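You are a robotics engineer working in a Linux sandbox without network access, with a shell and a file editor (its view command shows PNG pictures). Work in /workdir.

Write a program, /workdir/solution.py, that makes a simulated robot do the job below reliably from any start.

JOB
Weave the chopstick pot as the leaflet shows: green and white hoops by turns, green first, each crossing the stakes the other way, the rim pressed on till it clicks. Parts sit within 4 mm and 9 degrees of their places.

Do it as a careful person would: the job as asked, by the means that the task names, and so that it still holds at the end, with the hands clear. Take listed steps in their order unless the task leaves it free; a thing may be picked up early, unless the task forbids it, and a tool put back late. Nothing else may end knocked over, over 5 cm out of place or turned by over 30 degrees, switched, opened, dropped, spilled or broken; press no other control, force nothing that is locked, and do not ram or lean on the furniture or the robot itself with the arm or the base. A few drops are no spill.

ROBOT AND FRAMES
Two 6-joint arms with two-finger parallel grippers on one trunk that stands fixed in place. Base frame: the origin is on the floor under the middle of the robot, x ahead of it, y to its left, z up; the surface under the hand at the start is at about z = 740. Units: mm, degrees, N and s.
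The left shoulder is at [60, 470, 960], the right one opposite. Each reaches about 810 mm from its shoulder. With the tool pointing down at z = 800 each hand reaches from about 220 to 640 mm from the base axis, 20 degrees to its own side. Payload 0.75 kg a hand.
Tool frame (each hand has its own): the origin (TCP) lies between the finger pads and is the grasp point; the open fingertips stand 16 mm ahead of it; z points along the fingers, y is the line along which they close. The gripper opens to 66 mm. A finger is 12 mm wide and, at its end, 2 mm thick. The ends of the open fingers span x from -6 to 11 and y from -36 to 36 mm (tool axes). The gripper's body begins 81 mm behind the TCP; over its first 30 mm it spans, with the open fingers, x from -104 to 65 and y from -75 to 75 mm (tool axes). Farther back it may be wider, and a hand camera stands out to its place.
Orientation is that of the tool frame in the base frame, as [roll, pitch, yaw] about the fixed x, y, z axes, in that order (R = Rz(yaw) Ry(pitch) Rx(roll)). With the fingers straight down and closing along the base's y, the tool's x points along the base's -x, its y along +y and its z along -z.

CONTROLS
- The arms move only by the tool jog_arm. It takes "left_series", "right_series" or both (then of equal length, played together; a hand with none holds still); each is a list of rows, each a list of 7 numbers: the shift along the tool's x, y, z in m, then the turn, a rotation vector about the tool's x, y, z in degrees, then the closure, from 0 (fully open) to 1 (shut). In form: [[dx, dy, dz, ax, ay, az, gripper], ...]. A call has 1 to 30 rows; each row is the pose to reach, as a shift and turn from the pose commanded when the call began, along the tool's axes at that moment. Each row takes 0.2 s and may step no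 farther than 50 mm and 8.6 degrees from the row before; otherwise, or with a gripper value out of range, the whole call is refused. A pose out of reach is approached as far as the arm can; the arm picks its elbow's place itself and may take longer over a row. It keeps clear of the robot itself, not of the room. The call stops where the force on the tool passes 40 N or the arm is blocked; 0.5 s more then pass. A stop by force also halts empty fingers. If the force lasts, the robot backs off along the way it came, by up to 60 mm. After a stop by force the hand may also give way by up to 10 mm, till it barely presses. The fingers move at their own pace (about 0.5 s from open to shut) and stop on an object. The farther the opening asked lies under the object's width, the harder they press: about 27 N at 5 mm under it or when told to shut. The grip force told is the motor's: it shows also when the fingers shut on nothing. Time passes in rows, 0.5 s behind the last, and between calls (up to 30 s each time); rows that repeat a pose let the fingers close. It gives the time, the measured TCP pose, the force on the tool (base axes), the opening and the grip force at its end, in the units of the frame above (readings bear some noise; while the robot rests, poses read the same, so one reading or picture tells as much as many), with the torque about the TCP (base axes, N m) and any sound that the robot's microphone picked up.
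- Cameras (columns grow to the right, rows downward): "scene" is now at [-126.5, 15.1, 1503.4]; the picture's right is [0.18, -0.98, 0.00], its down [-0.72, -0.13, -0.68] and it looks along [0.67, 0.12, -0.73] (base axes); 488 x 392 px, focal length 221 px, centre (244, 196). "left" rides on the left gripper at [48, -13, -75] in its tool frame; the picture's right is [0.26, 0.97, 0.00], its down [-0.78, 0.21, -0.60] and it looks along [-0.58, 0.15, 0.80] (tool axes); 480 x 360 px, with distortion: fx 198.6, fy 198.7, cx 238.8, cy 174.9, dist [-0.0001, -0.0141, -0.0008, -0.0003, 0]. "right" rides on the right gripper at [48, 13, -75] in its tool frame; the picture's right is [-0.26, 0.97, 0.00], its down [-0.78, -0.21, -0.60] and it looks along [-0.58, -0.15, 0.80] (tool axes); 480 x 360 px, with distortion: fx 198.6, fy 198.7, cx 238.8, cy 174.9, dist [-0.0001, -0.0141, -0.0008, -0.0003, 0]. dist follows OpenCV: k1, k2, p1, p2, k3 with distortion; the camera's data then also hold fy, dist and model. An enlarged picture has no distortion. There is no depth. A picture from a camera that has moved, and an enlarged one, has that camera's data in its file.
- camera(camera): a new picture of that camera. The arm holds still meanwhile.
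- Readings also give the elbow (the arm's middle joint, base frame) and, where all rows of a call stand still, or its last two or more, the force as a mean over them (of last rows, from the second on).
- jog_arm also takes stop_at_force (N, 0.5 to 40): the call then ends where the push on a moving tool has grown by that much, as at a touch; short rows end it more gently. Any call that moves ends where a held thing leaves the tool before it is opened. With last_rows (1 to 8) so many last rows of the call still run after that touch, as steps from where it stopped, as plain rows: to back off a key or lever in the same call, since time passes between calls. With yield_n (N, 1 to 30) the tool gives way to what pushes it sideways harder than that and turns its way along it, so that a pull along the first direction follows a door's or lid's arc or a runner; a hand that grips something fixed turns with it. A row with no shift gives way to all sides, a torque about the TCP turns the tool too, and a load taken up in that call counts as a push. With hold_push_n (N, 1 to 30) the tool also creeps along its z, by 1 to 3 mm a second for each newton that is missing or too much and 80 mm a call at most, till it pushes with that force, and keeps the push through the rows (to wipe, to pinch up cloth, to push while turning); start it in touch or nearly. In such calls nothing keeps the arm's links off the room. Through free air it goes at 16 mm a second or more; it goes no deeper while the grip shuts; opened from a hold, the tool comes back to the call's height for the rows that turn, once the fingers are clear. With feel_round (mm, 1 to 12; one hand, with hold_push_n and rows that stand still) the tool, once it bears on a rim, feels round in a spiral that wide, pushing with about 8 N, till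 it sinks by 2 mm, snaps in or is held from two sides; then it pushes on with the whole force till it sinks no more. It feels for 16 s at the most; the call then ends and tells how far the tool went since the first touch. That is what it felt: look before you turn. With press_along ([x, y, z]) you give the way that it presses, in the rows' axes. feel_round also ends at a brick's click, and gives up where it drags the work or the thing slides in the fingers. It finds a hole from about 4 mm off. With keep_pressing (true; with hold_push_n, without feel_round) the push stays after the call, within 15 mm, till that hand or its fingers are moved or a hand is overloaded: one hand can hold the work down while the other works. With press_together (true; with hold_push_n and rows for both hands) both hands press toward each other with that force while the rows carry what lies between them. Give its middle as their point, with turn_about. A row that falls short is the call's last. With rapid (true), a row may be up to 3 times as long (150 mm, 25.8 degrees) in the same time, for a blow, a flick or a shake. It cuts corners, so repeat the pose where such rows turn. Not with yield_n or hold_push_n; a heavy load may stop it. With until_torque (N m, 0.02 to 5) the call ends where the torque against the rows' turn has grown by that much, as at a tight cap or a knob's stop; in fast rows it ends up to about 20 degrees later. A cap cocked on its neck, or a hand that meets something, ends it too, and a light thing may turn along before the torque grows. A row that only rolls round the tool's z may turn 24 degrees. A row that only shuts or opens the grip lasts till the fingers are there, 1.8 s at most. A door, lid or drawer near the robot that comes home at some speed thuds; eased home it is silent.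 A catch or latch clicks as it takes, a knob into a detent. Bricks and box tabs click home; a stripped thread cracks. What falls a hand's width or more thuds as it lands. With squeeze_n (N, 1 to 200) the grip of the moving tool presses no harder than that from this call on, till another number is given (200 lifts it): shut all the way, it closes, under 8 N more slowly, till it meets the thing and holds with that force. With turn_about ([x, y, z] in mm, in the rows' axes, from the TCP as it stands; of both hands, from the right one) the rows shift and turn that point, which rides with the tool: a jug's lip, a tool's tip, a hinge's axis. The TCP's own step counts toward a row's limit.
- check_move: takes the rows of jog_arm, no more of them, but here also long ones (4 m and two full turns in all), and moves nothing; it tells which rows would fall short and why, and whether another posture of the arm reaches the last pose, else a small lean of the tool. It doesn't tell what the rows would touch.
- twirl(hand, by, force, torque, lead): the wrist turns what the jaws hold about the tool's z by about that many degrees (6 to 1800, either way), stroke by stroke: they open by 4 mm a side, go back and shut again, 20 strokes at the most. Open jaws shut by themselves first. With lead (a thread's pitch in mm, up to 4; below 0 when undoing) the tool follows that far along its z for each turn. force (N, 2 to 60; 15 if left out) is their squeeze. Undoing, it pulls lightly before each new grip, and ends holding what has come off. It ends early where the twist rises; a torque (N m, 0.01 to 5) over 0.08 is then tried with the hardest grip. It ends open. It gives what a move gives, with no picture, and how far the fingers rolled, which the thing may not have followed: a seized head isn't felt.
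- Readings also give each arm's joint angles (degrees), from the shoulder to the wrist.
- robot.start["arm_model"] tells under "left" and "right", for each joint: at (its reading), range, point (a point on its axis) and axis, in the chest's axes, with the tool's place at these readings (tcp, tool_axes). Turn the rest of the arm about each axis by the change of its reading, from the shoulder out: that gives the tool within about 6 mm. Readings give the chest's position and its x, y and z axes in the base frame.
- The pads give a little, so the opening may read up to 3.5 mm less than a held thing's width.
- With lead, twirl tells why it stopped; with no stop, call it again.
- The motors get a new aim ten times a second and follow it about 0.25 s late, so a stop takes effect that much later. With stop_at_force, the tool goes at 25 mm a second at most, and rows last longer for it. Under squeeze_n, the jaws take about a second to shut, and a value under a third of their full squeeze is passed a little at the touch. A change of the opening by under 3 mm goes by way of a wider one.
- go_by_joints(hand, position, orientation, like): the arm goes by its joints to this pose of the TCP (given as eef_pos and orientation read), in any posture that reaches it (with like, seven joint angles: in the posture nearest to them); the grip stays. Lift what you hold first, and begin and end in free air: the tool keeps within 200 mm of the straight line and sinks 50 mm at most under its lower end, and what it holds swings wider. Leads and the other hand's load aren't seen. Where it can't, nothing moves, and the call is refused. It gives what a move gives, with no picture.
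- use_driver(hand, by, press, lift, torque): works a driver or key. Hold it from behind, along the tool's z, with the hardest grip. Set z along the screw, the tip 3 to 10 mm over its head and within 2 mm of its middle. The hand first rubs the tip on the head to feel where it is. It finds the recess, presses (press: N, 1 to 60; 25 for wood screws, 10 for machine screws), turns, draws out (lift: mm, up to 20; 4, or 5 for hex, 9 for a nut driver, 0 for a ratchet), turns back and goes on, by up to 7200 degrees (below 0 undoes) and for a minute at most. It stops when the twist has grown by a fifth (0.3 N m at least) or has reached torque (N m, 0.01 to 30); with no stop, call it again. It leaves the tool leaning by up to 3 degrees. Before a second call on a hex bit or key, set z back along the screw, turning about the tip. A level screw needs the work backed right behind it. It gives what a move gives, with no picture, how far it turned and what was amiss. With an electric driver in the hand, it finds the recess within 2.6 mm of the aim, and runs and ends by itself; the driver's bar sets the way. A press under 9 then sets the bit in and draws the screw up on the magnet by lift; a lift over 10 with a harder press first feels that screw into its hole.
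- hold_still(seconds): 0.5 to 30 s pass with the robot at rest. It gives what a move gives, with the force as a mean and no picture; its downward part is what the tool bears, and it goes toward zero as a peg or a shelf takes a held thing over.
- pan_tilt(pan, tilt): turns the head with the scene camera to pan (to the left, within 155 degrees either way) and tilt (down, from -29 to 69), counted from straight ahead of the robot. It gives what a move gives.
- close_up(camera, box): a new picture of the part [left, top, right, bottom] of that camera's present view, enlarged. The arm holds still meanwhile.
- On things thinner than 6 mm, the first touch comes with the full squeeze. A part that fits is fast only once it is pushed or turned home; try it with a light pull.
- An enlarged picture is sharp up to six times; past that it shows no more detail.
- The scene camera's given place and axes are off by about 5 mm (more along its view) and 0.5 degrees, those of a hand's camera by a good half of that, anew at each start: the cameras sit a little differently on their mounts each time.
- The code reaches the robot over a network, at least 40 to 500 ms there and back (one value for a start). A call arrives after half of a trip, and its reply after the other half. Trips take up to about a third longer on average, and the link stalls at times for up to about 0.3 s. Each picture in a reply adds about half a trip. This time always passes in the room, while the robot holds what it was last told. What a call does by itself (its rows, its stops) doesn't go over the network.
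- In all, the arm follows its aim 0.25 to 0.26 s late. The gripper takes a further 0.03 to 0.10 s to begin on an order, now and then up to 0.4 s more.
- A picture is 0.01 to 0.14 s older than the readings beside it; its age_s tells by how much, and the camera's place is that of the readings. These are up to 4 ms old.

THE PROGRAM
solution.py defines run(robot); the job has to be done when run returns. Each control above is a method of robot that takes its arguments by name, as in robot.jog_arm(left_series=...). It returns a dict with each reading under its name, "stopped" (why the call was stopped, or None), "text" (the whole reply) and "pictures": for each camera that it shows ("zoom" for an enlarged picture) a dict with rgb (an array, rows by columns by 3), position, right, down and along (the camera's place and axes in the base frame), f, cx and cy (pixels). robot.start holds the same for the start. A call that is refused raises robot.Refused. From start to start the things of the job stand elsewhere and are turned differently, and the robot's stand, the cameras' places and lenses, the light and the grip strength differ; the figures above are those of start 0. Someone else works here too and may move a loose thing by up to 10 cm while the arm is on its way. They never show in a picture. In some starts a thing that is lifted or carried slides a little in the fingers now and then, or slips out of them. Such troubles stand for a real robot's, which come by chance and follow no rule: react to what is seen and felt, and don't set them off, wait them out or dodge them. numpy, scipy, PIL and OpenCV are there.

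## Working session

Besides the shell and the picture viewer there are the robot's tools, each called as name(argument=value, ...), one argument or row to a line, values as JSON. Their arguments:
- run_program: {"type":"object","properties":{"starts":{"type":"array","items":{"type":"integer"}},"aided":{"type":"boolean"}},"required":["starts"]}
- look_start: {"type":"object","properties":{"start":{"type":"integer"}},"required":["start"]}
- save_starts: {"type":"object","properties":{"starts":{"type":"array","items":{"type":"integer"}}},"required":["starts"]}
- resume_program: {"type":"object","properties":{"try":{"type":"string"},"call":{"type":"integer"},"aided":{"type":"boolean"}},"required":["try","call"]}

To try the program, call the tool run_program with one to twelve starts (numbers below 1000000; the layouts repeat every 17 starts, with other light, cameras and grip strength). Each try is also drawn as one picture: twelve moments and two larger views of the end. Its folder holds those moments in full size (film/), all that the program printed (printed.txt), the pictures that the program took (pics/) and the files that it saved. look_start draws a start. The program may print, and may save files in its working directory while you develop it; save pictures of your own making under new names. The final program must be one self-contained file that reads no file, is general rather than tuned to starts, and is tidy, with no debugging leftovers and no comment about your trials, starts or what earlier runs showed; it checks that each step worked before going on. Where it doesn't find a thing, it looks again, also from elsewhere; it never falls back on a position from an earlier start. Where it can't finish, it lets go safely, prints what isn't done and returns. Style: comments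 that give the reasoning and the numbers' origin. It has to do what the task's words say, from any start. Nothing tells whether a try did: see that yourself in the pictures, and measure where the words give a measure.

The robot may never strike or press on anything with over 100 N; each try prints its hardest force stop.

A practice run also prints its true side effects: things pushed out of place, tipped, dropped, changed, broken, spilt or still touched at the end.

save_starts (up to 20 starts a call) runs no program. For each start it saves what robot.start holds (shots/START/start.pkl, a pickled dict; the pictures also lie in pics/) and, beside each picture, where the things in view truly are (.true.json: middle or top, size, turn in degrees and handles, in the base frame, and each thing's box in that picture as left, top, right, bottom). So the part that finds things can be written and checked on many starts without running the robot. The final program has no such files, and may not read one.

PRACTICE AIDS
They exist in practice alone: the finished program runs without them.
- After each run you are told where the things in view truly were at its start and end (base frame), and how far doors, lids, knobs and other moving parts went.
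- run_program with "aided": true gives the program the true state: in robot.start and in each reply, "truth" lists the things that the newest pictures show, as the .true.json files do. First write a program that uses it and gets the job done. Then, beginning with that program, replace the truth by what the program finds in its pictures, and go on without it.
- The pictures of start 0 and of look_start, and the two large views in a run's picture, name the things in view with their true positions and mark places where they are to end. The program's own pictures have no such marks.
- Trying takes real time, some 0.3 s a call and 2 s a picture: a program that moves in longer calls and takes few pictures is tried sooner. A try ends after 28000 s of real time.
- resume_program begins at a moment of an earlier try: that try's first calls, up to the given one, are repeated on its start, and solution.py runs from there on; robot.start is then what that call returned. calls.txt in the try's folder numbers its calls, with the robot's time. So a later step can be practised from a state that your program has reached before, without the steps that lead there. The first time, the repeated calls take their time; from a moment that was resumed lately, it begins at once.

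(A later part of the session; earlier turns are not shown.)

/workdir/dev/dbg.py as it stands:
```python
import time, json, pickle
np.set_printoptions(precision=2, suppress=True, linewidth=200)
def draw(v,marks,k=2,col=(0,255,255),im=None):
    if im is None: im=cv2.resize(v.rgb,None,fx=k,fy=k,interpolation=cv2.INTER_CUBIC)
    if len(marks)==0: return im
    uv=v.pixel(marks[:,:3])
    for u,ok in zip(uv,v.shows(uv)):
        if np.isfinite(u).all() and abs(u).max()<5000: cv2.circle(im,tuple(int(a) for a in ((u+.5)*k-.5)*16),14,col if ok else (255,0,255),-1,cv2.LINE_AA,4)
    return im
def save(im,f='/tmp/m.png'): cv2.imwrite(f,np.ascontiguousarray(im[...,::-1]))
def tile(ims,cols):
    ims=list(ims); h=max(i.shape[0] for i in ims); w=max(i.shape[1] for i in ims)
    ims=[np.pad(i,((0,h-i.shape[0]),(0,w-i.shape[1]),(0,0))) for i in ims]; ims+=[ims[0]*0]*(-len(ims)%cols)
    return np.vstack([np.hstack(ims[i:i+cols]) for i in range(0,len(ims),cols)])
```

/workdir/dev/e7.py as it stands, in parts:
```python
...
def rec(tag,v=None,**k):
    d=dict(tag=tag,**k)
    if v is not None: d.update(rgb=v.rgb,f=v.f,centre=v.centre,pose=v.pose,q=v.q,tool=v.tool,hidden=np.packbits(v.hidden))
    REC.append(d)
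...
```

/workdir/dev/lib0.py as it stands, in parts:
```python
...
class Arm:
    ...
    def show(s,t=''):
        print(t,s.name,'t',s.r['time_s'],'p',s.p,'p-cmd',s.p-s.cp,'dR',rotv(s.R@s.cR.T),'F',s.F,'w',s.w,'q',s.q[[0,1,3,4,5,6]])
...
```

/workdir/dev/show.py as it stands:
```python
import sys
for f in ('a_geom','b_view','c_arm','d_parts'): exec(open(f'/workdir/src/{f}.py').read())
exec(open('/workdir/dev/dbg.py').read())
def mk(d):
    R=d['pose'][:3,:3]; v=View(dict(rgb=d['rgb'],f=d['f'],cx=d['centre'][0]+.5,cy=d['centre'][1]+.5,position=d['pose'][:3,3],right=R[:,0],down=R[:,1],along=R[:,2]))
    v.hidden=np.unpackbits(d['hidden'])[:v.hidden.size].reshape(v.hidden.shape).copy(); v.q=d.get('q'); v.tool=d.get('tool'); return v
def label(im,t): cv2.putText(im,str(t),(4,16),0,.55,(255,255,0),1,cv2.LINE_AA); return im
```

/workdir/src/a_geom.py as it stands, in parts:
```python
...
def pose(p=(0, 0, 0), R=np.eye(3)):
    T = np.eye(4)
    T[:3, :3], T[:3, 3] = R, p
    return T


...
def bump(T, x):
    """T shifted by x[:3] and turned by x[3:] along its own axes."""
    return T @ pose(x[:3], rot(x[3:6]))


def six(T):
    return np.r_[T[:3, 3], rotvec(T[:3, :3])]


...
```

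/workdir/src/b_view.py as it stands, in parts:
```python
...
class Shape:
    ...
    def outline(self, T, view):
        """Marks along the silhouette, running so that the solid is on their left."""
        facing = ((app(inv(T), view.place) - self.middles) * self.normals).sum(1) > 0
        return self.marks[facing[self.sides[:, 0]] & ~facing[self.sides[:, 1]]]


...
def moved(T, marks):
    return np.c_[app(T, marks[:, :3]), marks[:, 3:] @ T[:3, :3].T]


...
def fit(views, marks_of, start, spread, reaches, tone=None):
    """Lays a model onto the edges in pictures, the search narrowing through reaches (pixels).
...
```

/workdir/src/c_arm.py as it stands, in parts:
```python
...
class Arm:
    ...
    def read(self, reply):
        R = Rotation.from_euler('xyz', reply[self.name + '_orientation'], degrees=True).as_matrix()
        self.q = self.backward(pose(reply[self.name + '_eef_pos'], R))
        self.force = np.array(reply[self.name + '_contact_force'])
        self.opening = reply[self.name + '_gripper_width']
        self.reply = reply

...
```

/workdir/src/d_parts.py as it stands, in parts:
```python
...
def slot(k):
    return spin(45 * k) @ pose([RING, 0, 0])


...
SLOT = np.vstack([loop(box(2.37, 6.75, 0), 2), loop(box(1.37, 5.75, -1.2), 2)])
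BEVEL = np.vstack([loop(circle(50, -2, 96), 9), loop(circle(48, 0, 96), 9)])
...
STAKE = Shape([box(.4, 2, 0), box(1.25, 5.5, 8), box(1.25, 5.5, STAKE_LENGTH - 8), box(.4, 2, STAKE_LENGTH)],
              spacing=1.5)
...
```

View /tmp/m.png

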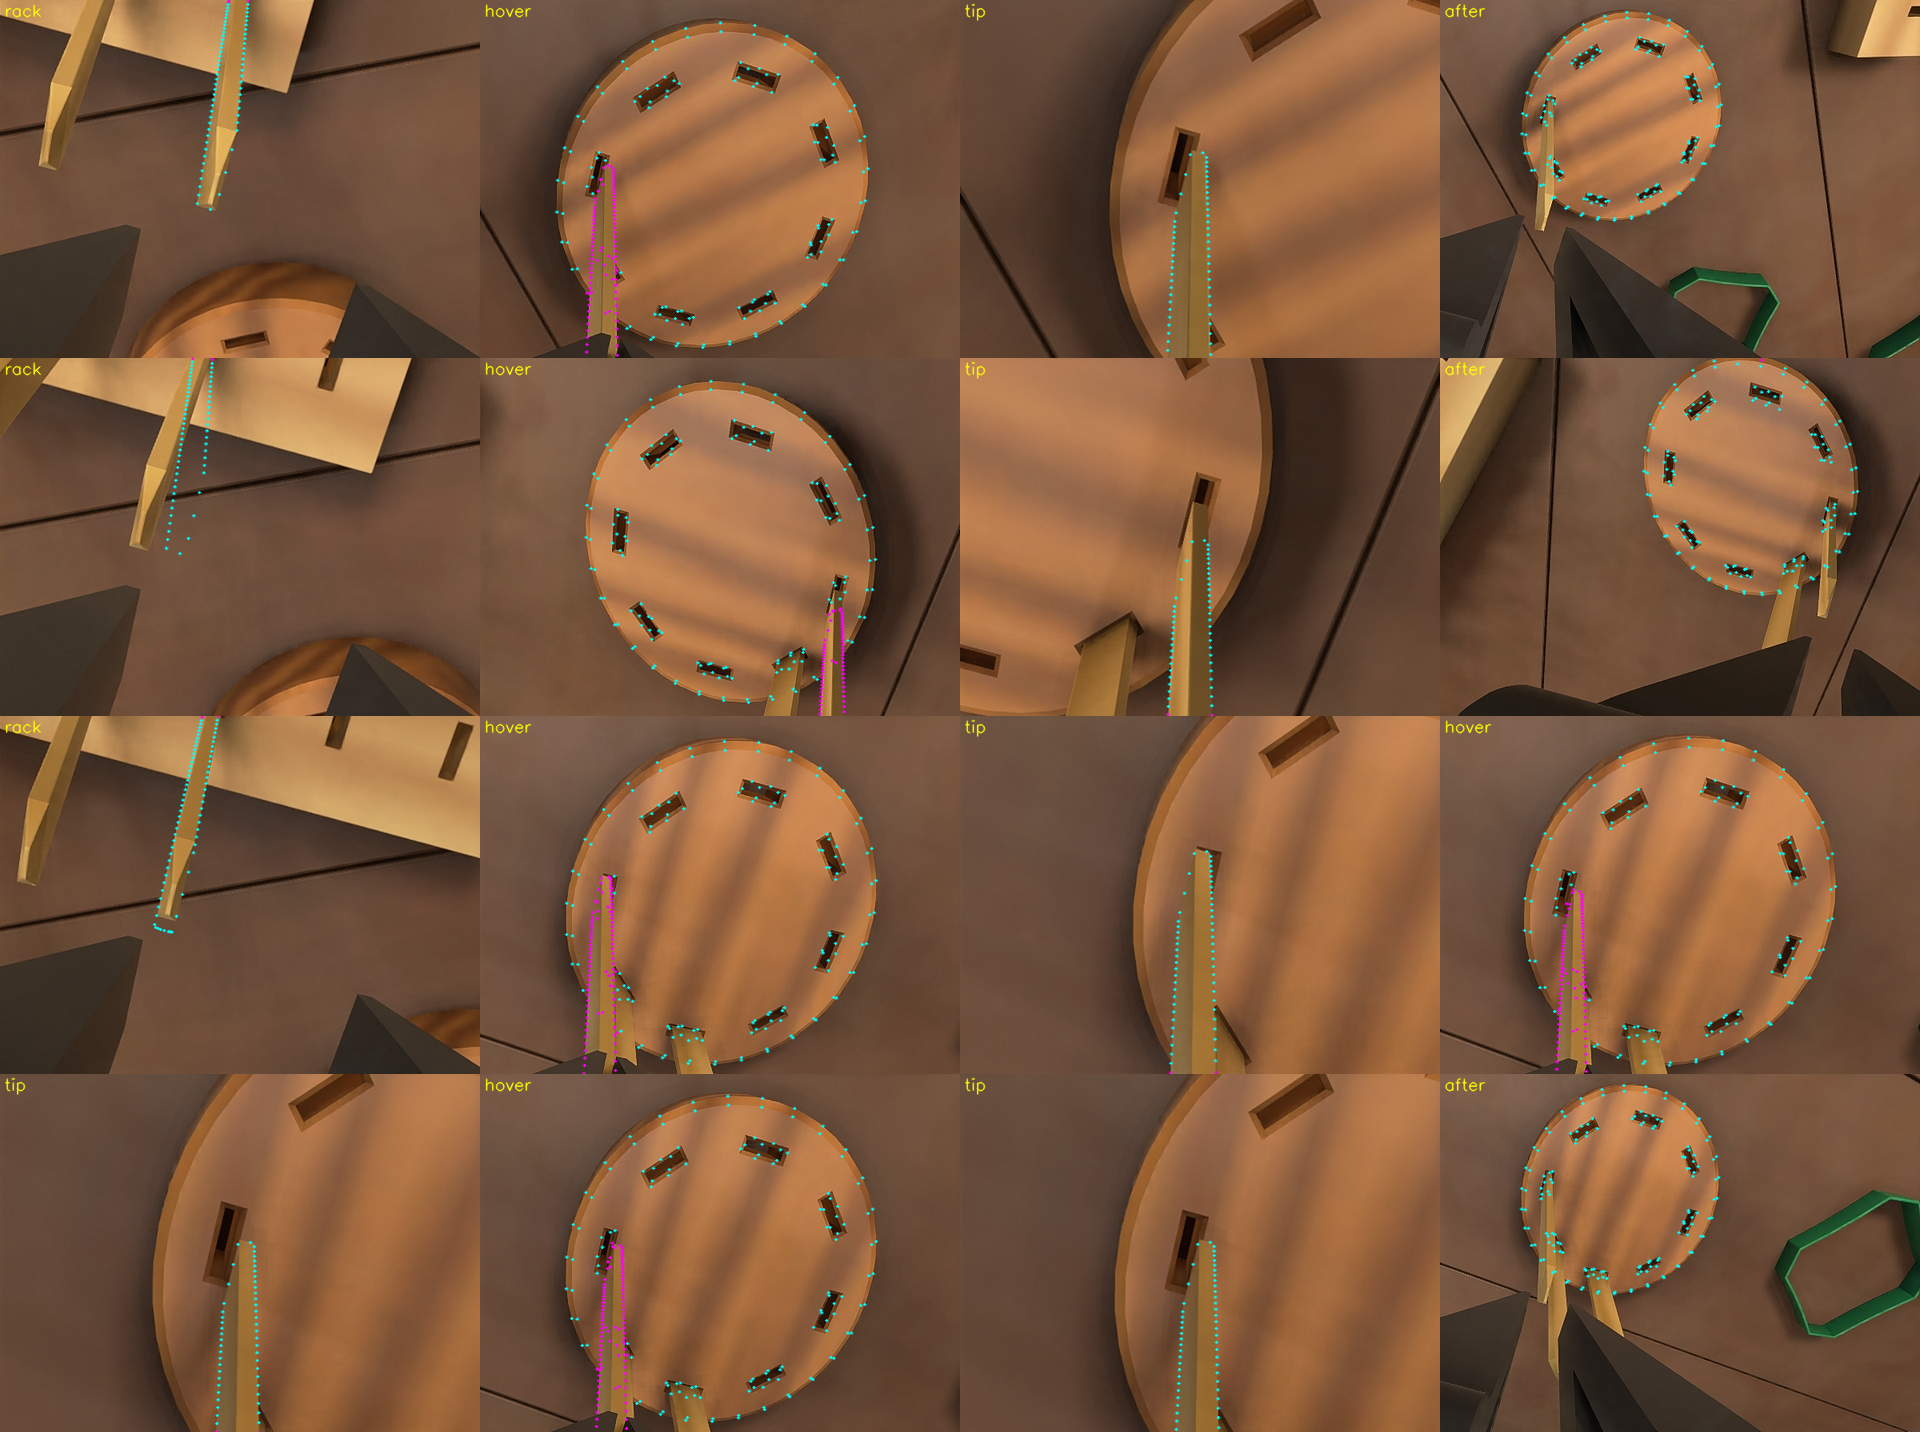

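```bash
cd /workdir && cat > /tmp/a.py <<'E'
exec(open('dev/show.py').read())
FOOT=np.vstack([moved(slot(k),SLOT) for k in range(8)]+[BEVEL])
REC=pickle.load(open('runs/011_start3/rec.pkl','rb')); ims=[]
for d in REC:
    if d['tag']=='pot':
        v=mk(d); best=max((fit([v],lambda T,v:FOOT,bump(d['F'],[x,y,0,0,0,a]),(10,10,2,.5,.5,4),(8,6,4,3,2,2,1.5,1.5)) for x in (-5,0,5) for y in (-5,0,5) for a in (-4,0,4)),key=lambda r:r[1])
        F=best[0]; print(six(F),best[1]); im=draw(v,moved(F,FOOT)[::3],2)
        for k in range(8):
            T=F@slot(k)@pose([0,0,-22]); m=STAKE.outline(T,v); draw(v,moved(T,m[m[:,2]>130]),2,im=im)
        ims.append(im)
d=[d for d in REC if d['tag']=='rack'][0]; ims.append(cv2.resize(d['rgb'][50:230,20:260],None,fx=4,fy=4,interpolation=cv2.INTER_CUBIC))
save(tile(ims,2))
E
python3 /tmp/a.py
```

```text
[456.11 221.95 763.    -0.13  -0.21   7.81] 0.6438679245283019
[455.21 220.17 771.23   0.69  -0.19   8.09] 0.6316964285714286
[455.83 222.31 766.31   0.07   0.     8.33] 0.8080568720379147
```

View /tmp/m.png

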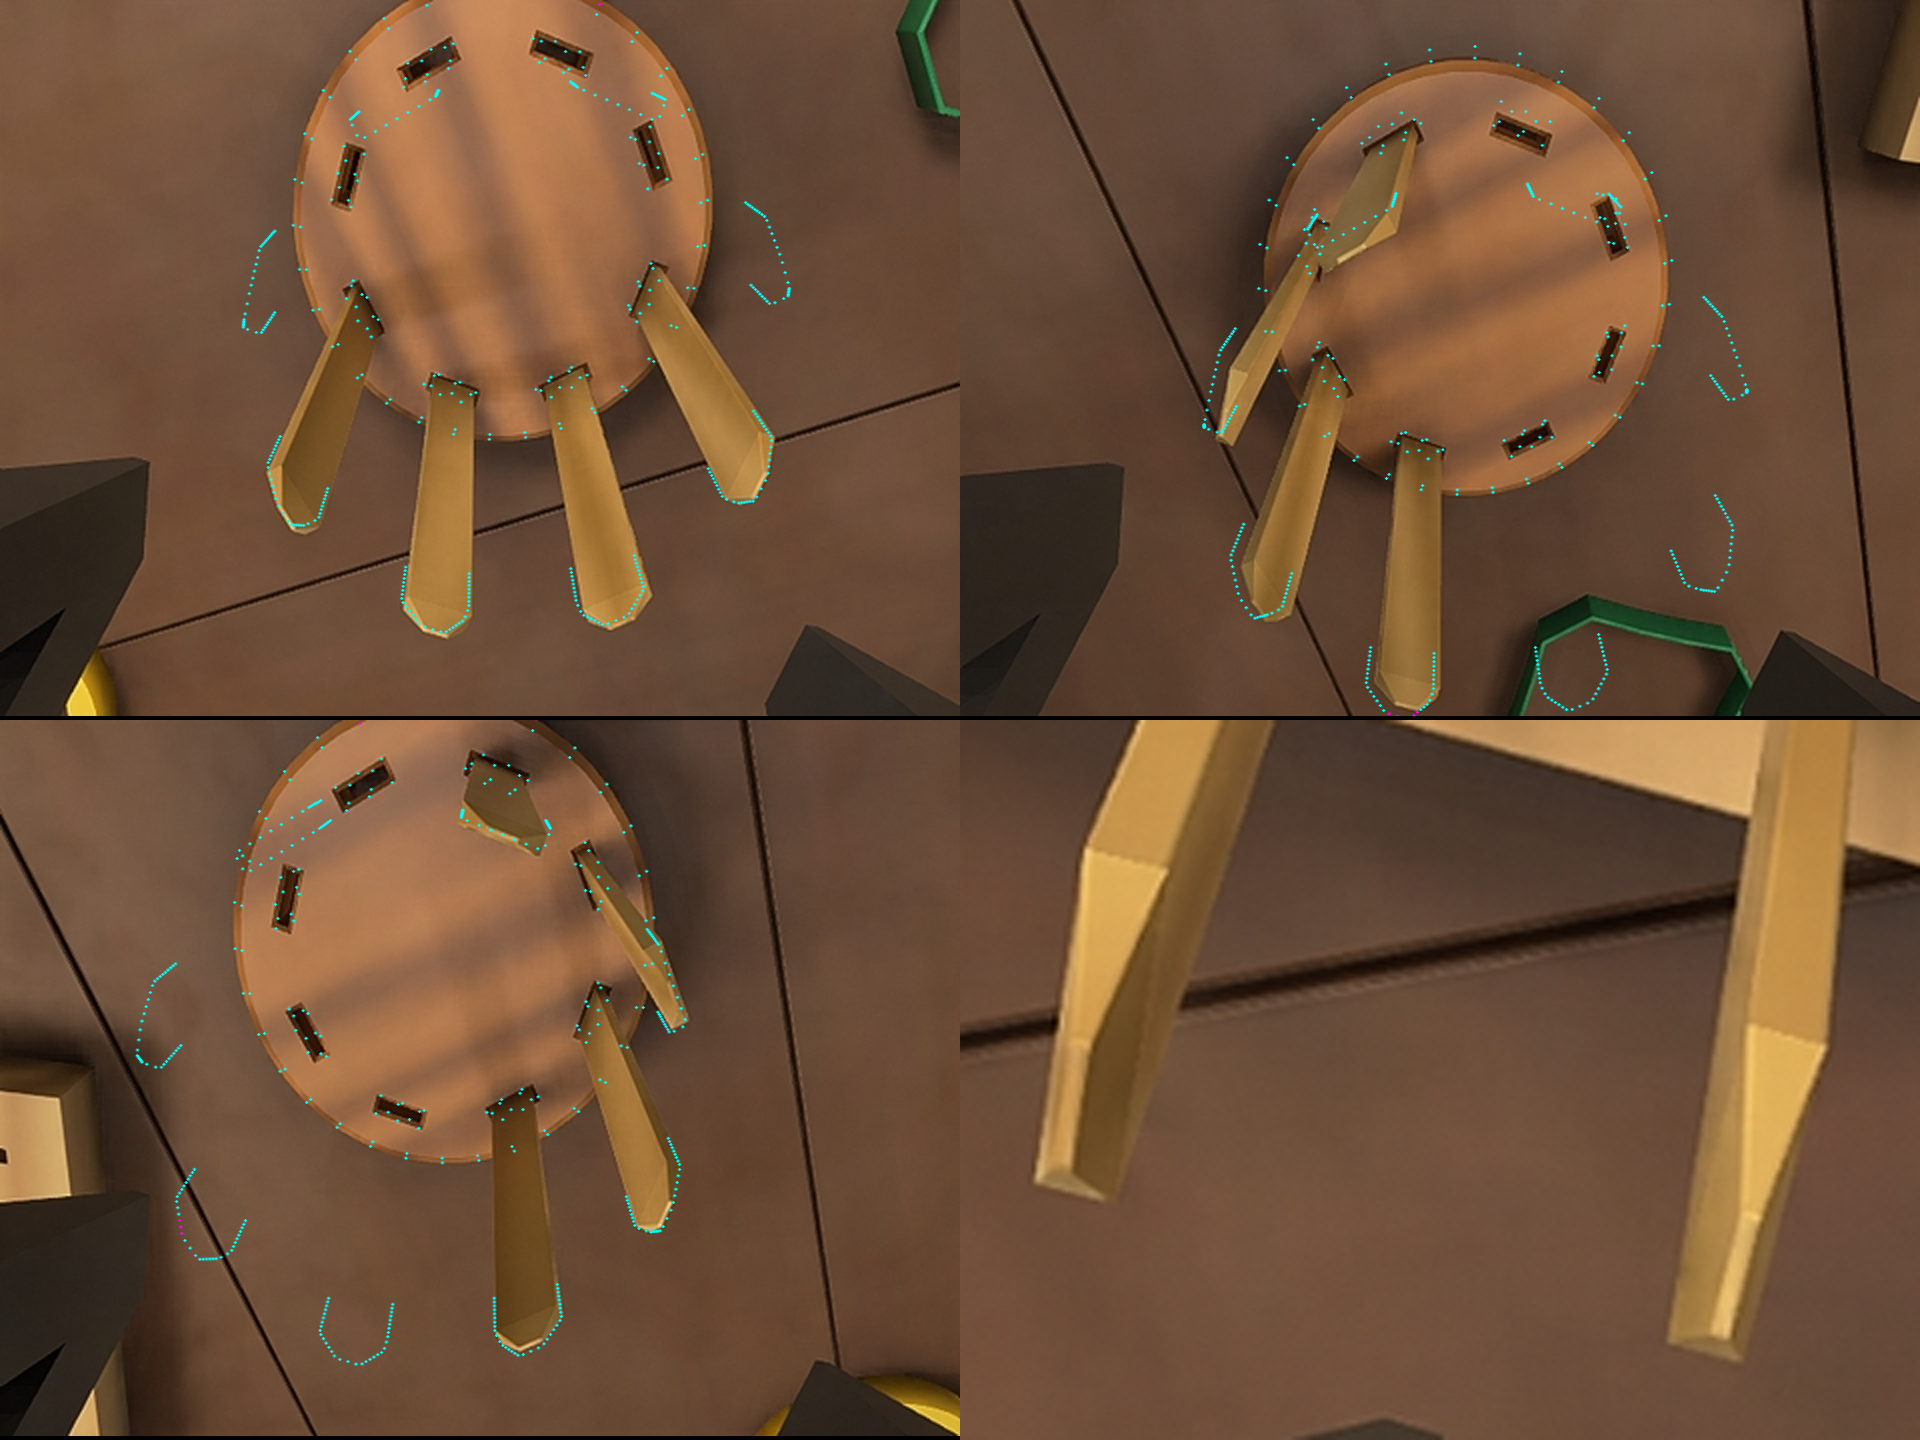

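```bash
cd /workdir; ls; ls src dev runs; wc -l src/* dev/*; cat src/a_geom.py src/b_view.py
```

```text
dev
pics
runs
shots
solution.py
src
start0
dev:
arm1.py
dbg.py
e1.py
e2.py
e3.py
e4.py
e5.py
e6.py
e7.py
layouts.py
lib0.py
montage.py
show.py
vis0.py

runs:
002_start1
003_start0
004_start0
005_start0
006_start3
007_start3
007_start8
008_start14
008_start3
008_start8
009_start3
010_start3
011_start3

src:
a_geom.py
b_view.py
c_arm.py
d_parts.py
   80 src/a_geom.py
  171 src/b_view.py
  200 src/c_arm.py
   31 src/d_parts.py
   89 dev/arm1.py
   14 dev/dbg.py
   39 dev/e1.py
   21 dev/e2.py
   29 dev/e3.py
   44 dev/e4.py
   22 dev/e5.py
   16 dev/e6.py
  102 dev/e7.py
   27 dev/layouts.py
   72 dev/lib0.py
   15 dev/montage.py
    7 dev/show.py
   94 dev/vis0.py
 1073 total
import cv2
import numpy as np
from scipy.spatial.transform import Rotation


class Trouble(Exception):
    """A step failed and cannot be mended."""


# ---------------------------------------------------------------- geometry
# Units are mm and degrees. A pose is a 4 x 4 matrix.

def rot(v):
    return cv2.Rodrigues(np.radians(np.array(v, float)))[0]


def rotvec(R):
    return Rotation.from_matrix(R).as_rotvec(degrees=True)


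def pose(p=(0, 0, 0), R=np.eye(3)):
    T = np.eye(4)
    T[:3, :3], T[:3, 3] = R, p
    return T


def spin(angle):
    return pose(R=rot([0, 0, angle]))


def inv(T):
    return pose(-T[:3, :3].T @ T[:3, 3], T[:3, :3].T)


def app(T, points):
    return np.asarray(points, float) @ T[:3, :3].T + T[:3, 3]


def bump(T, x):
    """T shifted by x[:3] and turned by x[3:] along its own axes."""
    return T @ pose(x[:3], rot(x[3:6]))


def six(T):
    return np.r_[T[:3, 3], rotvec(T[:3, :3])]


def raised(T, dz):
    return pose([0, 0, dz]) @ T


def norm(v):
    return np.linalg.norm(v, axis=-1)


def unit(v):
    return v / (norm(v)[..., None] + 1e-9)


def heading(v):
    return np.degrees(np.arctan2(v[1], v[0]))


def way(angle):
    return rot([0, 0, angle])[:, 0]


def wrap(angle, period=360):
    return (angle + period / 2) % period - period / 2


def level(xy, z, yaw=0):
    return pose([xy[0], xy[1], z]) @ spin(yaw)


def down(yaw, lean=0):
    """Fingers down with the tool's x toward yaw, then leant toward its x."""
    return rot([0, 0, yaw]) @ np.diag([1., -1, -1]) @ rot([0, lean, 0])


# ---------------------------------------------------------------- shapes

class Shape:
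    """A solid lofted through rings of corners, each anticlockwise from above.

    The rings run up its outside; a hollow solid goes on down its inside.
    """

    def __init__(self, rings, hollow=False, spacing=3.):
        self.corners = np.vstack(rings)
        index = np.arange(len(self.corners)).reshape(len(rings), -1)
        pairs = list(zip(index, np.roll(index, -1, 0)))
        faces = [[a[i - 1], a[i], b[i], b[i - 1]]
                 for a, b in (pairs if hollow else pairs[:-1]) for i in range(len(a))]
        self.faces = np.array(faces if hollow else faces + [index[0][::-1], index[-1]])
        quads = self.corners[self.faces]
        self.middles = quads.mean(1)
        self.normals = np.cross(quads[:, 2] - quads[:, 0], quads[:, 3] - quads[:, 1])
        owner = {(f[i - 1], f[i]): k for k, f in enumerate(self.faces) for i in range(4)}
        marks, sides = [], []
        for (i, j), k in owner.items():
            a, b = self.corners[i], self.corners[j]
            marks.append(line(a, b, max(1, round(norm(b - a) / spacing))))
            sides += [(k, owner[j, i])] * len(marks[-1])
        self.marks, self.sides = np.vstack(marks), np.array(sides)

    def outline(self, T, view):
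        """Marks along the silhouette, running so that the solid is on their left."""
        facing = ((app(inv(T), view.place) - self.middles) * self.normals).sum(1) > 0
        return self.marks[facing[self.sides[:, 0]] & ~facing[self.sides[:, 1]]]


def line(a, b, count):
    """Marks (place and direction) spread along an edge."""
    a, b = np.array(a, float), np.array(b, float)
    t = (np.arange(count)[:, None] + .5) / count
    return np.c_[a + (b - a) * t, np.tile(unit(b - a), (count, 1))]


def moved(T, marks):
    return np.c_[app(T, marks[:, :3]), marks[:, 3:] @ T[:3, :3].T]


def circle(radius, z, count=48):
    return np.array([radius * way(a) + [0, 0, z] for a in np.arange(count) * 360 / count])


def box(x, y, z):
    return np.array([[x, -y, z], [x, y, z], [-x, y, z], [-x, -y, z]], float)


def hoop_ring(offset, z, outer=41.5, inner=34.5, long=8.5, short=7.5):
    """A hoop's 16 corners: flats outside and inside the stakes by turns, joined by slants."""
    flats = [(outer, long, 0), (inner, short, 45)]
    mid = np.array([rot([0, 0, 90 * k + turn]) @ [r, side * half, z]
                    for k in range(4) for r, half, turn in flats for side in (-1, 1)])
    out = np.cross(unit(mid - np.roll(mid, 1, 0)), [0, 0, 1])
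    mitre = out + np.roll(out, -1, 0)
    return mid + offset * mitre / (mitre * out).sum(1)[:, None]


# ---------------------------------------------------------------- pictures

class View:
    """A picture without distortion, and the pose of its camera."""

    def __init__(self, picture):
        self.rgb = picture['rgb']
        self.f, self.centre = picture['f'], np.array([picture['cx'], picture['cy']]) - .5
        u, _, v = np.linalg.svd(np.c_[picture['right'], picture['down'], picture['along']])
        self.pose = pose(picture['position'], u @ v)
        # In logarithms, light and colour cast only add a constant; 12 tames the dark grain.
        self.log = np.log(cv2.GaussianBlur(self.rgb.astype(np.float32), (0, 0), .8) + 12)
        self.hidden = np.zeros(self.rgb.shape[:2], np.uint8)

    @property
    def place(self):
        return self.pose[:3, 3]

    def pixel(self, points):
        c = (np.asarray(points, float) - self.place) @ self.pose[:3, :3]
        return self.centre + self.f * c[..., :2] / np.maximum(c[..., 2:], 1)

    def at(self, image, uv):
        grid = np.clip(uv, -9, 9999).astype(np.float32).reshape(len(uv), -1, 2)
        values = cv2.remap(image, grid, None, cv2.INTER_LINEAR, borderMode=cv2.BORDER_REPLICATE)
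        return values.reshape(uv.shape[:-1] + image.shape[2:])

    def shows(self, uv):
        inside = (uv > 2).all(-1) & (uv < np.array(self.hidden.shape[::-1]) - 3).all(-1)
        return inside & (self.at(self.hidden, uv) == 0)

    def across(self, marks):
        """The marks' pixels and the directions to their left."""
        uv = self.pixel(marks[:, :3])
        along = unit(self.pixel(marks[:, :3] + .1 * marks[:, 3:]) - uv)
        return uv, np.c_[along[:, 1], -along[:, 0]]

    def edges(self, marks, reach, tone):
        """For each mark the best edge within reach pixels: its pixel, normal and weight.

        With a tone, only edges count at which that tone rises toward the solid.
        """
        uv, normal = self.across(marks)
        steps = np.arange(-reach - 1, reach + 1.01, .5)
        probes = uv[:, None] + normal[:, None] * steps[:, None]
        profile = sum(self.at(self.log, probes + normal[:, None, ::-1] * [side, -side])
                      for side in (-1.5, 0, 1.5)) / 3
        change = profile[:, 2:] - profile[:, :-2]
        slope = norm(change) if tone is None else change @ tone
        before, here, after = slope[:, :-2], slope[:, 1:-1], slope[:, 2:]
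        steps = steps[2:-2]
        # A slope of .02 a pixel is the grain's, one of .1 is a clear edge.
        clear = np.minimum(here / .1, 1) * ((here >= after) & (here > before) & (here > .02))
        best = np.arange(len(uv)), (clear * np.exp(-1.4 * (steps / reach) ** 2)).argmax(1)
        bend = np.minimum(before[best] - 2 * here[best] + after[best], -1e-6)
        offset = steps[best[1]] + np.clip(.25 * (before[best] - after[best]) / bend, -.5, .5)
        return uv + normal * offset[:, None], normal, clear[best] * self.shows(uv)


    def contrast(self, marks, poses, tone, width):
        """For each pose, how much the tone rises across the marks, over width pixels a side."""
        image = self.log @ np.float32(tone)
        uv, normal = self.across(moved(poses[len(poses) // 2], marks))
        uv = self.pixel(np.einsum('kij,nj->kni', poses[:, :3, :3], marks[:, :3]) + poses[:, None, :3, 3])
        rise = self.at(image, uv + width * normal) - self.at(image, uv - width * normal)
        return (np.clip(rise, -.4, .4) * self.shows(uv)).mean(1)

    def hide(self, points, margin=3):
        """Marks what lies behind the hull of these points as not to be seen."""
        hull = cv2.convexHull(np.clip(self.pixel(points), -9999, 9999).astype(np.int32))
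        cv2.fillConvexPoly(self.hidden, hull, 1)
        cv2.polylines(self.hidden, [hull], True, 1, 2 * margin)


def fit(views, marks_of, start, spread, reaches, tone=None):
    """Lays a model onto the edges in pictures, the search narrowing through reaches (pixels).

    marks_of(pose, view) gives the model's marks; spread tells how far it may shift and turn
    from start along its own axes. Returns the pose and the share of marks that lie on an edge.
    """
    x = np.zeros(6)
    prior = np.diag(1 / np.array(spread, float) ** 2)
    for reach in reaches:
        T = bump(start, x)
        marks = [marks_of(T, view) for view in views]
        found = [view.edges(moved(T, m), reach, tone) for view, m in zip(views, marks)]
        shown = np.concatenate([v.shows(v.pixel(app(T, m[:, :3]))) for v, m in zip(views, marks)])
        clear = np.concatenate([weight for _, _, weight in found])

        def gaps(x):
            T = bump(start, x)
            return np.concatenate([((view.pixel(app(T, m[:, :3])) - uv) * normal).sum(1)
                                   for view, m, (uv, normal, _) in zip(views, marks, found)])

        gap, slopes = slope_of(gaps, x)
        step = np.zeros(6)
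        for _ in range(4):
            weight = clear / (1 + ((gap + slopes @ step) / (.25 * reach)) ** 2)
            step = -np.linalg.solve(slopes.T @ (slopes * weight[:, None]) + prior,
                                    slopes.T @ (weight * gap) + prior @ x)
        x = x + step
    hits = (clear > 0) & (abs(gap + slopes @ step) < 1.2)
    return bump(start, x), hits.sum() / max(shown.sum(), 20)


def slope_of(function, x):
    value = function(x)
    return value, np.stack([(function(x + d) - value) / .01 for d in .01 * np.eye(len(x))], 1)
```

```bash
cd /workdir; cat src/c_arm.py src/d_parts.py
```

```text
# ---------------------------------------------------------------- arms

# Links, from robot.start["arm_model"]: shoulder to elbow, elbow to wrist, wrist to TCP.
UPPER, FORE, HAND = 305.9, 300., 199.8
# A finger, from the hand camera's pictures: corners (x, y from its pad outward, z) of the
# wedge and of the knuckle behind it.
FINGER = [np.array([[x, y, z] for xs, ys, z in part for x in xs for y in ys], float) for part in (
    [((-7, 7), (0, 2.5), 17), ((-25, 17), (0, 20), -34)],
    [((-40, 17), (0, 20), -34), ((-45, 28), (5, 27), -43), ((-45, 28), (5, 30), -62)])]


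class Arm:
    """One arm with its camera, made to go where it is told to within a millimetre.

    Joints are counted as waist, shoulder, elbow, roll, wrist and spin. Two things stand
    between a command and the tool. Friction leaves each joint behind its aim by an amount
    that depends on the way it last moved (lag); the aims are led by that much. And the
    readings are off by some degrees (errors); pictures of level things show by how much.
    """

    def __init__(self, robot, name):
        self.robot, self.name = robot, name
        self.side = 1 if name == 'left' else -1
        self.shoulder = np.array([60, 470 * self.side, 960.])
        self.read(robot.start)
        self.aim, self.closure = self.forward(self.q), 0.
        first = View(robot.start['pictures'][name])
        self.mount, self.lens = inv(self.aim) @ first.pose, (first.f, first.centre)
        # Reading minus aim after moving up (first row) and down; refined with every move.
        self.lag = np.array([[-.15, -.65, -.35, -.15, -.15, -.3], [.15, 1.6, .5, .15, .15, .3]])
        # Six joint errors, six of the camera's mount, and x, y, yaw of the thing last seen.
        self.errors = np.zeros(15)
        self.doubt = np.diag(np.array([1.5, 1.5, 1.5, 3, 3, 3, 2, 2, 2, .3, .3, .3, 1, 1, 1]) ** 2)

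    def forward(self, q):
        upper = rot([0, 0, q[0]]) @ rot([0, q[1], 0])
        fore = upper @ rot([0, q[2], 0])
        tool = fore @ rot([0, 0, q[3]]) @ rot([0, q[4], 0]) @ rot([0, 0, q[5]])
        return pose(self.shoulder + UPPER * upper[:, 2] + FORE * fore[:, 2] + HAND * tool[:, 2], tool)

    def wrist(self, T):
        return T[:3, 3] - HAND * T[:3, 2] - self.shoulder

    def backward(self, T):
        """Joints for a pose; one out of reach gives the stretched arm."""
        w = self.wrist(T)
        d = min(norm(w), UPPER + FORE - .01)
        shoulder = np.degrees(np.arctan2(norm(w[:2]), w[2])
                              - np.arccos((UPPER ** 2 + d * d - FORE ** 2) / (2 * UPPER * d)))
        elbow = np.degrees(np.arccos((d * d - UPPER ** 2 - FORE ** 2) / (2 * UPPER * FORE)))
        rest = (rot([0, 0, heading(w)]) @ rot([0, shoulder + elbow, 0])).T @ T[:3, :3]
        return np.r_[heading(w), shoulder, elbow, Rotation.from_matrix(rest).as_euler('ZYZ', degrees=True)]

    def joints(self, T):
        return self.backward(T) - self.errors[:6]

    def reaches(self, T, spare=10):
        """Whether a pose is within reach, with a bend left in the elbow and room in the joints."""
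        q = self.backward(T)
        return (190 < norm(self.wrist(T)[:2]) + 40 and norm(self.wrist(T)) < UPPER + FORE - spare
                and q[1] < 78 and abs(q[3]) < 80 and 12 < q[4] < 118 and abs(q[5]) < 163)

    def bearing(self, point):
        """Direction from a point toward the shoulder: the tool's yaw with no spin."""
        return heading(self.shoulder[:2] - point[:2])

    def read(self, reply):
        R = Rotation.from_euler('xyz', reply[self.name + '_orientation'], degrees=True).as_matrix()
        self.q = self.backward(pose(reply[self.name + '_eef_pos'], R))
        self.force = np.array(reply[self.name + '_contact_force'])
        self.opening = reply[self.name + '_gripper_width']
        self.reply = reply

    @property
    def tool(self):
        return self.forward(self.q + self.errors[:6])

    def camera(self, q, errors):
        return self.forward(q + errors[:6]) @ bump(self.mount, errors[6:12])

    def look(self, points):
        """The closest enlargement that shows these points."""
        f, centre = self.lens
        c = app(inv(self.camera(self.q, self.errors)), np.reshape(points, (-1, 3)))
        size = np.array([480, 360])
        uv = np.clip(centre + f * c[:, :2] / np.maximum(c[:, 2:], 1), 0, size)
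        half = size * np.clip((np.ptp(uv, axis=0) / size).max(), 1 / 6, .99) / 2
        middle = np.clip((uv.min(0) + uv.max(0)) / 2, half, size - half)
        reply = self.robot.close_up(camera=self.name, box=np.r_[middle - half, middle + half].tolist())
        view = View(reply['pictures']['zoom'])
        view.q = self.q = self.backward(view.pose @ inv(self.mount))
        view.pose, view.tool = self.camera(self.q, self.errors), self.tool
        for side in (-1, 1):
            for part in FINGER:
                view.hide(app(view.tool, (part + [0, self.opening / 2, 0]) * [1, side, 1]), round(view.f / 60))
        return view

    def calibrate(self, view, T, height, new=None, noise=(.3, .3, .4, .1, .1, .1)):
        """Refines the errors (Kalman filter) from a level thing that was fitted at T in view.

        new tells that it isn't the thing last seen, and is where it lies to about 8 mm.
        Returns the thing's pose by the refined errors.
        """
        seen = inv(view.pose) @ T
        if new is not None:
            self.errors[12:] = np.r_[new[:2], heading(T[:3, 0])]
            self.doubt[12:], self.doubt[:, 12:] = 0, 0
            self.doubt += np.diag(np.array([.1] * 6 + [0] * 6 + [8, 8, 30]) ** 2)

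        def gaps(x):
            return six(inv(level(x[12:], height, x[14])) @ self.camera(view.q, x) @ seen)

        x = self.errors
        for _ in range(2):
            gap, slopes = slope_of(gaps, x)
            gain = self.doubt @ slopes.T @ np.linalg.inv(slopes @ self.doubt @ slopes.T + np.diag(noise) ** 2)
            x = self.errors - gain @ (gap + slopes @ (self.errors - x))
        self.errors, self.doubt = x, self.doubt - gain @ slopes @ self.doubt
        view.pose, view.tool = self.camera(view.q, x), self.forward(view.q + x[:6])
        return view.pose @ seen

    def send(self, aims, **options):
        """Plays joint aims as rows of jog_arm. Returns whether it ran to the end."""
        poses, last = [], self.backward(self.aim)
        for q in aims:
            step = six(inv(self.forward(last)) @ self.forward(q))
            count = int(max(norm(step[:3]) / 47, norm(step[3:]) / 8.1)) + 1
            poses += [self.forward(last + (q - last) * (i + 1) / count) for i in range(count)]
            last = q
        for i in range(0, len(poses), 30):
            rows = [[*(six(inv(self.aim) @ T) * ([.001] * 3 + [1] * 3)).tolist(), self.closure]
                    for T in poses[i:i + 30]]
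            self.read(self.robot.jog_arm(**{self.name + '_series': rows}, **options))
            self.aim = poses[i:i + 30][-1]
            if self.reply['stopped']:
                self.aim = self.forward(self.q - self.lag.mean(0))
                return False
        return True

    def follow(self, path, free=True, **options):
        """Goes through joint readings, leading each joint by its lag. In free air it learns."""
        path = np.array([self.q, *path])
        sense = np.sign(np.diff(path, axis=0)) * (np.ptp(path, axis=0) > .03)
        lead = sense * (self.lag[1] - self.lag[0]) / 2 - self.lag.mean(0)
        aims = [path[0] + lead[0], *(path[1:] + lead), path[-1] + lead[-1]]
        done = self.send(aims, **options)
        if done and free:
            miss = np.clip(self.q - path[-1], -1, 1)
            self.lag += miss * np.where(sense[-1] > 0, [[.4], [.2]], [[.2], [.4]]) * abs(sense[-1])
        return done

    def between(self, A, B, step):
        """Joint readings along the straight way from A to B, easing in and out."""
        first, last = self.joints(A), self.joints(B)
        count = int(1.3 * max(norm(B[:3, 3] - A[:3, 3]) / step, norm(last - first) / 7)) + 1
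        path = []
        for t in np.arange(1, count + 1) / count:
            t = .5 * t + .25 - .25 * np.cos(np.pi * t)
            z = unit(A[:3, 2] * (1 - t) + B[:3, 2] * t)
            x = unit(np.cross([0, 1, 0], z))
            wrist = self.shoulder + self.wrist(A) * (1 - t) + self.wrist(B) * t
            q = self.joints(pose(wrist + HAND * z, np.c_[x, np.cross(z, x), z]))
            path.append(np.r_[q[:5], first[5] * (1 - t) + last[5] * t])
        return path

    def move(self, *poses, step=35, **options):
        poses = [self.tool, *poses]
        return self.follow([q for A, B in zip(poses, poses[1:]) for q in self.between(A, B, step)], **options)

    def trim(self, T, point, near=.6, high=1., tries=8):
        """Brings a point (tool frame) to where pose T has it: within near across, high in height.

        Every joint that moves adds its own scatter, so the last millimetres are left to the
        waist and the wrist, and to the shoulder and the spin only if they must.
        """
        def miss(q):
            now = self.forward(q + self.errors[:6])
            return np.r_[app(now, point) - app(T, point), rotvec(now[:3, :3] @ T[:3, :3].T)]

        for _ in range(tries):
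            gap, slopes = slope_of(miss, self.q)
            if norm(gap[:2]) < near and abs(gap[2]) < high and norm(gap[3:]) < 1.2:
                return True
            if norm(gap[3:5]) > .9 or norm(gap[:3]) > 5:
                self.move(T)
                continue
            rows, joints = [0, 1], [0, 4]
            for row, joint, wrong in ((2, 1, abs(gap[2]) > high), (5, 5, abs(gap[5]) > .7)):
                rows, joints = rows + [row] * int(wrong), joints + [joint] * int(wrong)
            change = np.zeros(6)
            change[joints] = -np.linalg.solve(slopes[np.ix_(rows, joints)], gap[rows])
            change[abs(change) * norm(slopes[:3].T) < near / 2 * (np.arange(6) < 5)] = 0
            self.follow([self.q + change])
        return False

    def grip(self, opening, rows=2):
        self.closure = float(np.clip(1 - opening / 66, 0, 1))
        self.send([self.q - self.lag.mean(0)] * rows)


# ---------------------------------------------------------------- the parts
# Sizes were measured in close pictures of the parts.

TABLE = 740
FOOT_TOP = TABLE + 26
RING = 38           # radius of the circle of slots
STAKE_LENGTH = 151

# Weights of log red, green and blue that set a part off from the red-brown table.
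GREEN, WHITE, BRIGHT = np.array([-1., 1, 0]), np.array([-.5, 0, 1]), np.array([0, 1., 0])


def loop(corners, spacing):
    return np.vstack([line(a, b, max(1, round(norm(b - a) / spacing)))
                      for a, b in zip(np.roll(corners, 1, 0), corners)])


def slot(k):
    return spin(45 * k) @ pose([RING, 0, 0])


# The foot, from the middle of its top: each slot's mouth and throat, and the bevel round it.
SLOT = np.vstack([loop(box(2.37, 6.75, 0), 2), loop(box(1.37, 5.75, -1.2), 2)])
BEVEL = np.vstack([loop(circle(50, -2, 96), 9), loop(circle(48, 0, 96), 9)])
# A stake, from its lower tip, thin along x and pointed at both ends.
STAKE = Shape([box(.4, 2, 0), box(1.25, 5.5, 8), box(1.25, 5.5, STAKE_LENGTH - 8), box(.4, 2, STAKE_LENGTH)],
              spacing=1.5)
# A hoop, from the middle of its top; its x points at a flat that runs outside a stake.
HOOP = Shape([hoop_ring(.69, -14.3), hoop_ring(.69, 0), hoop_ring(-.69, 0), hoop_ring(-.69, -14.3)], True)
```

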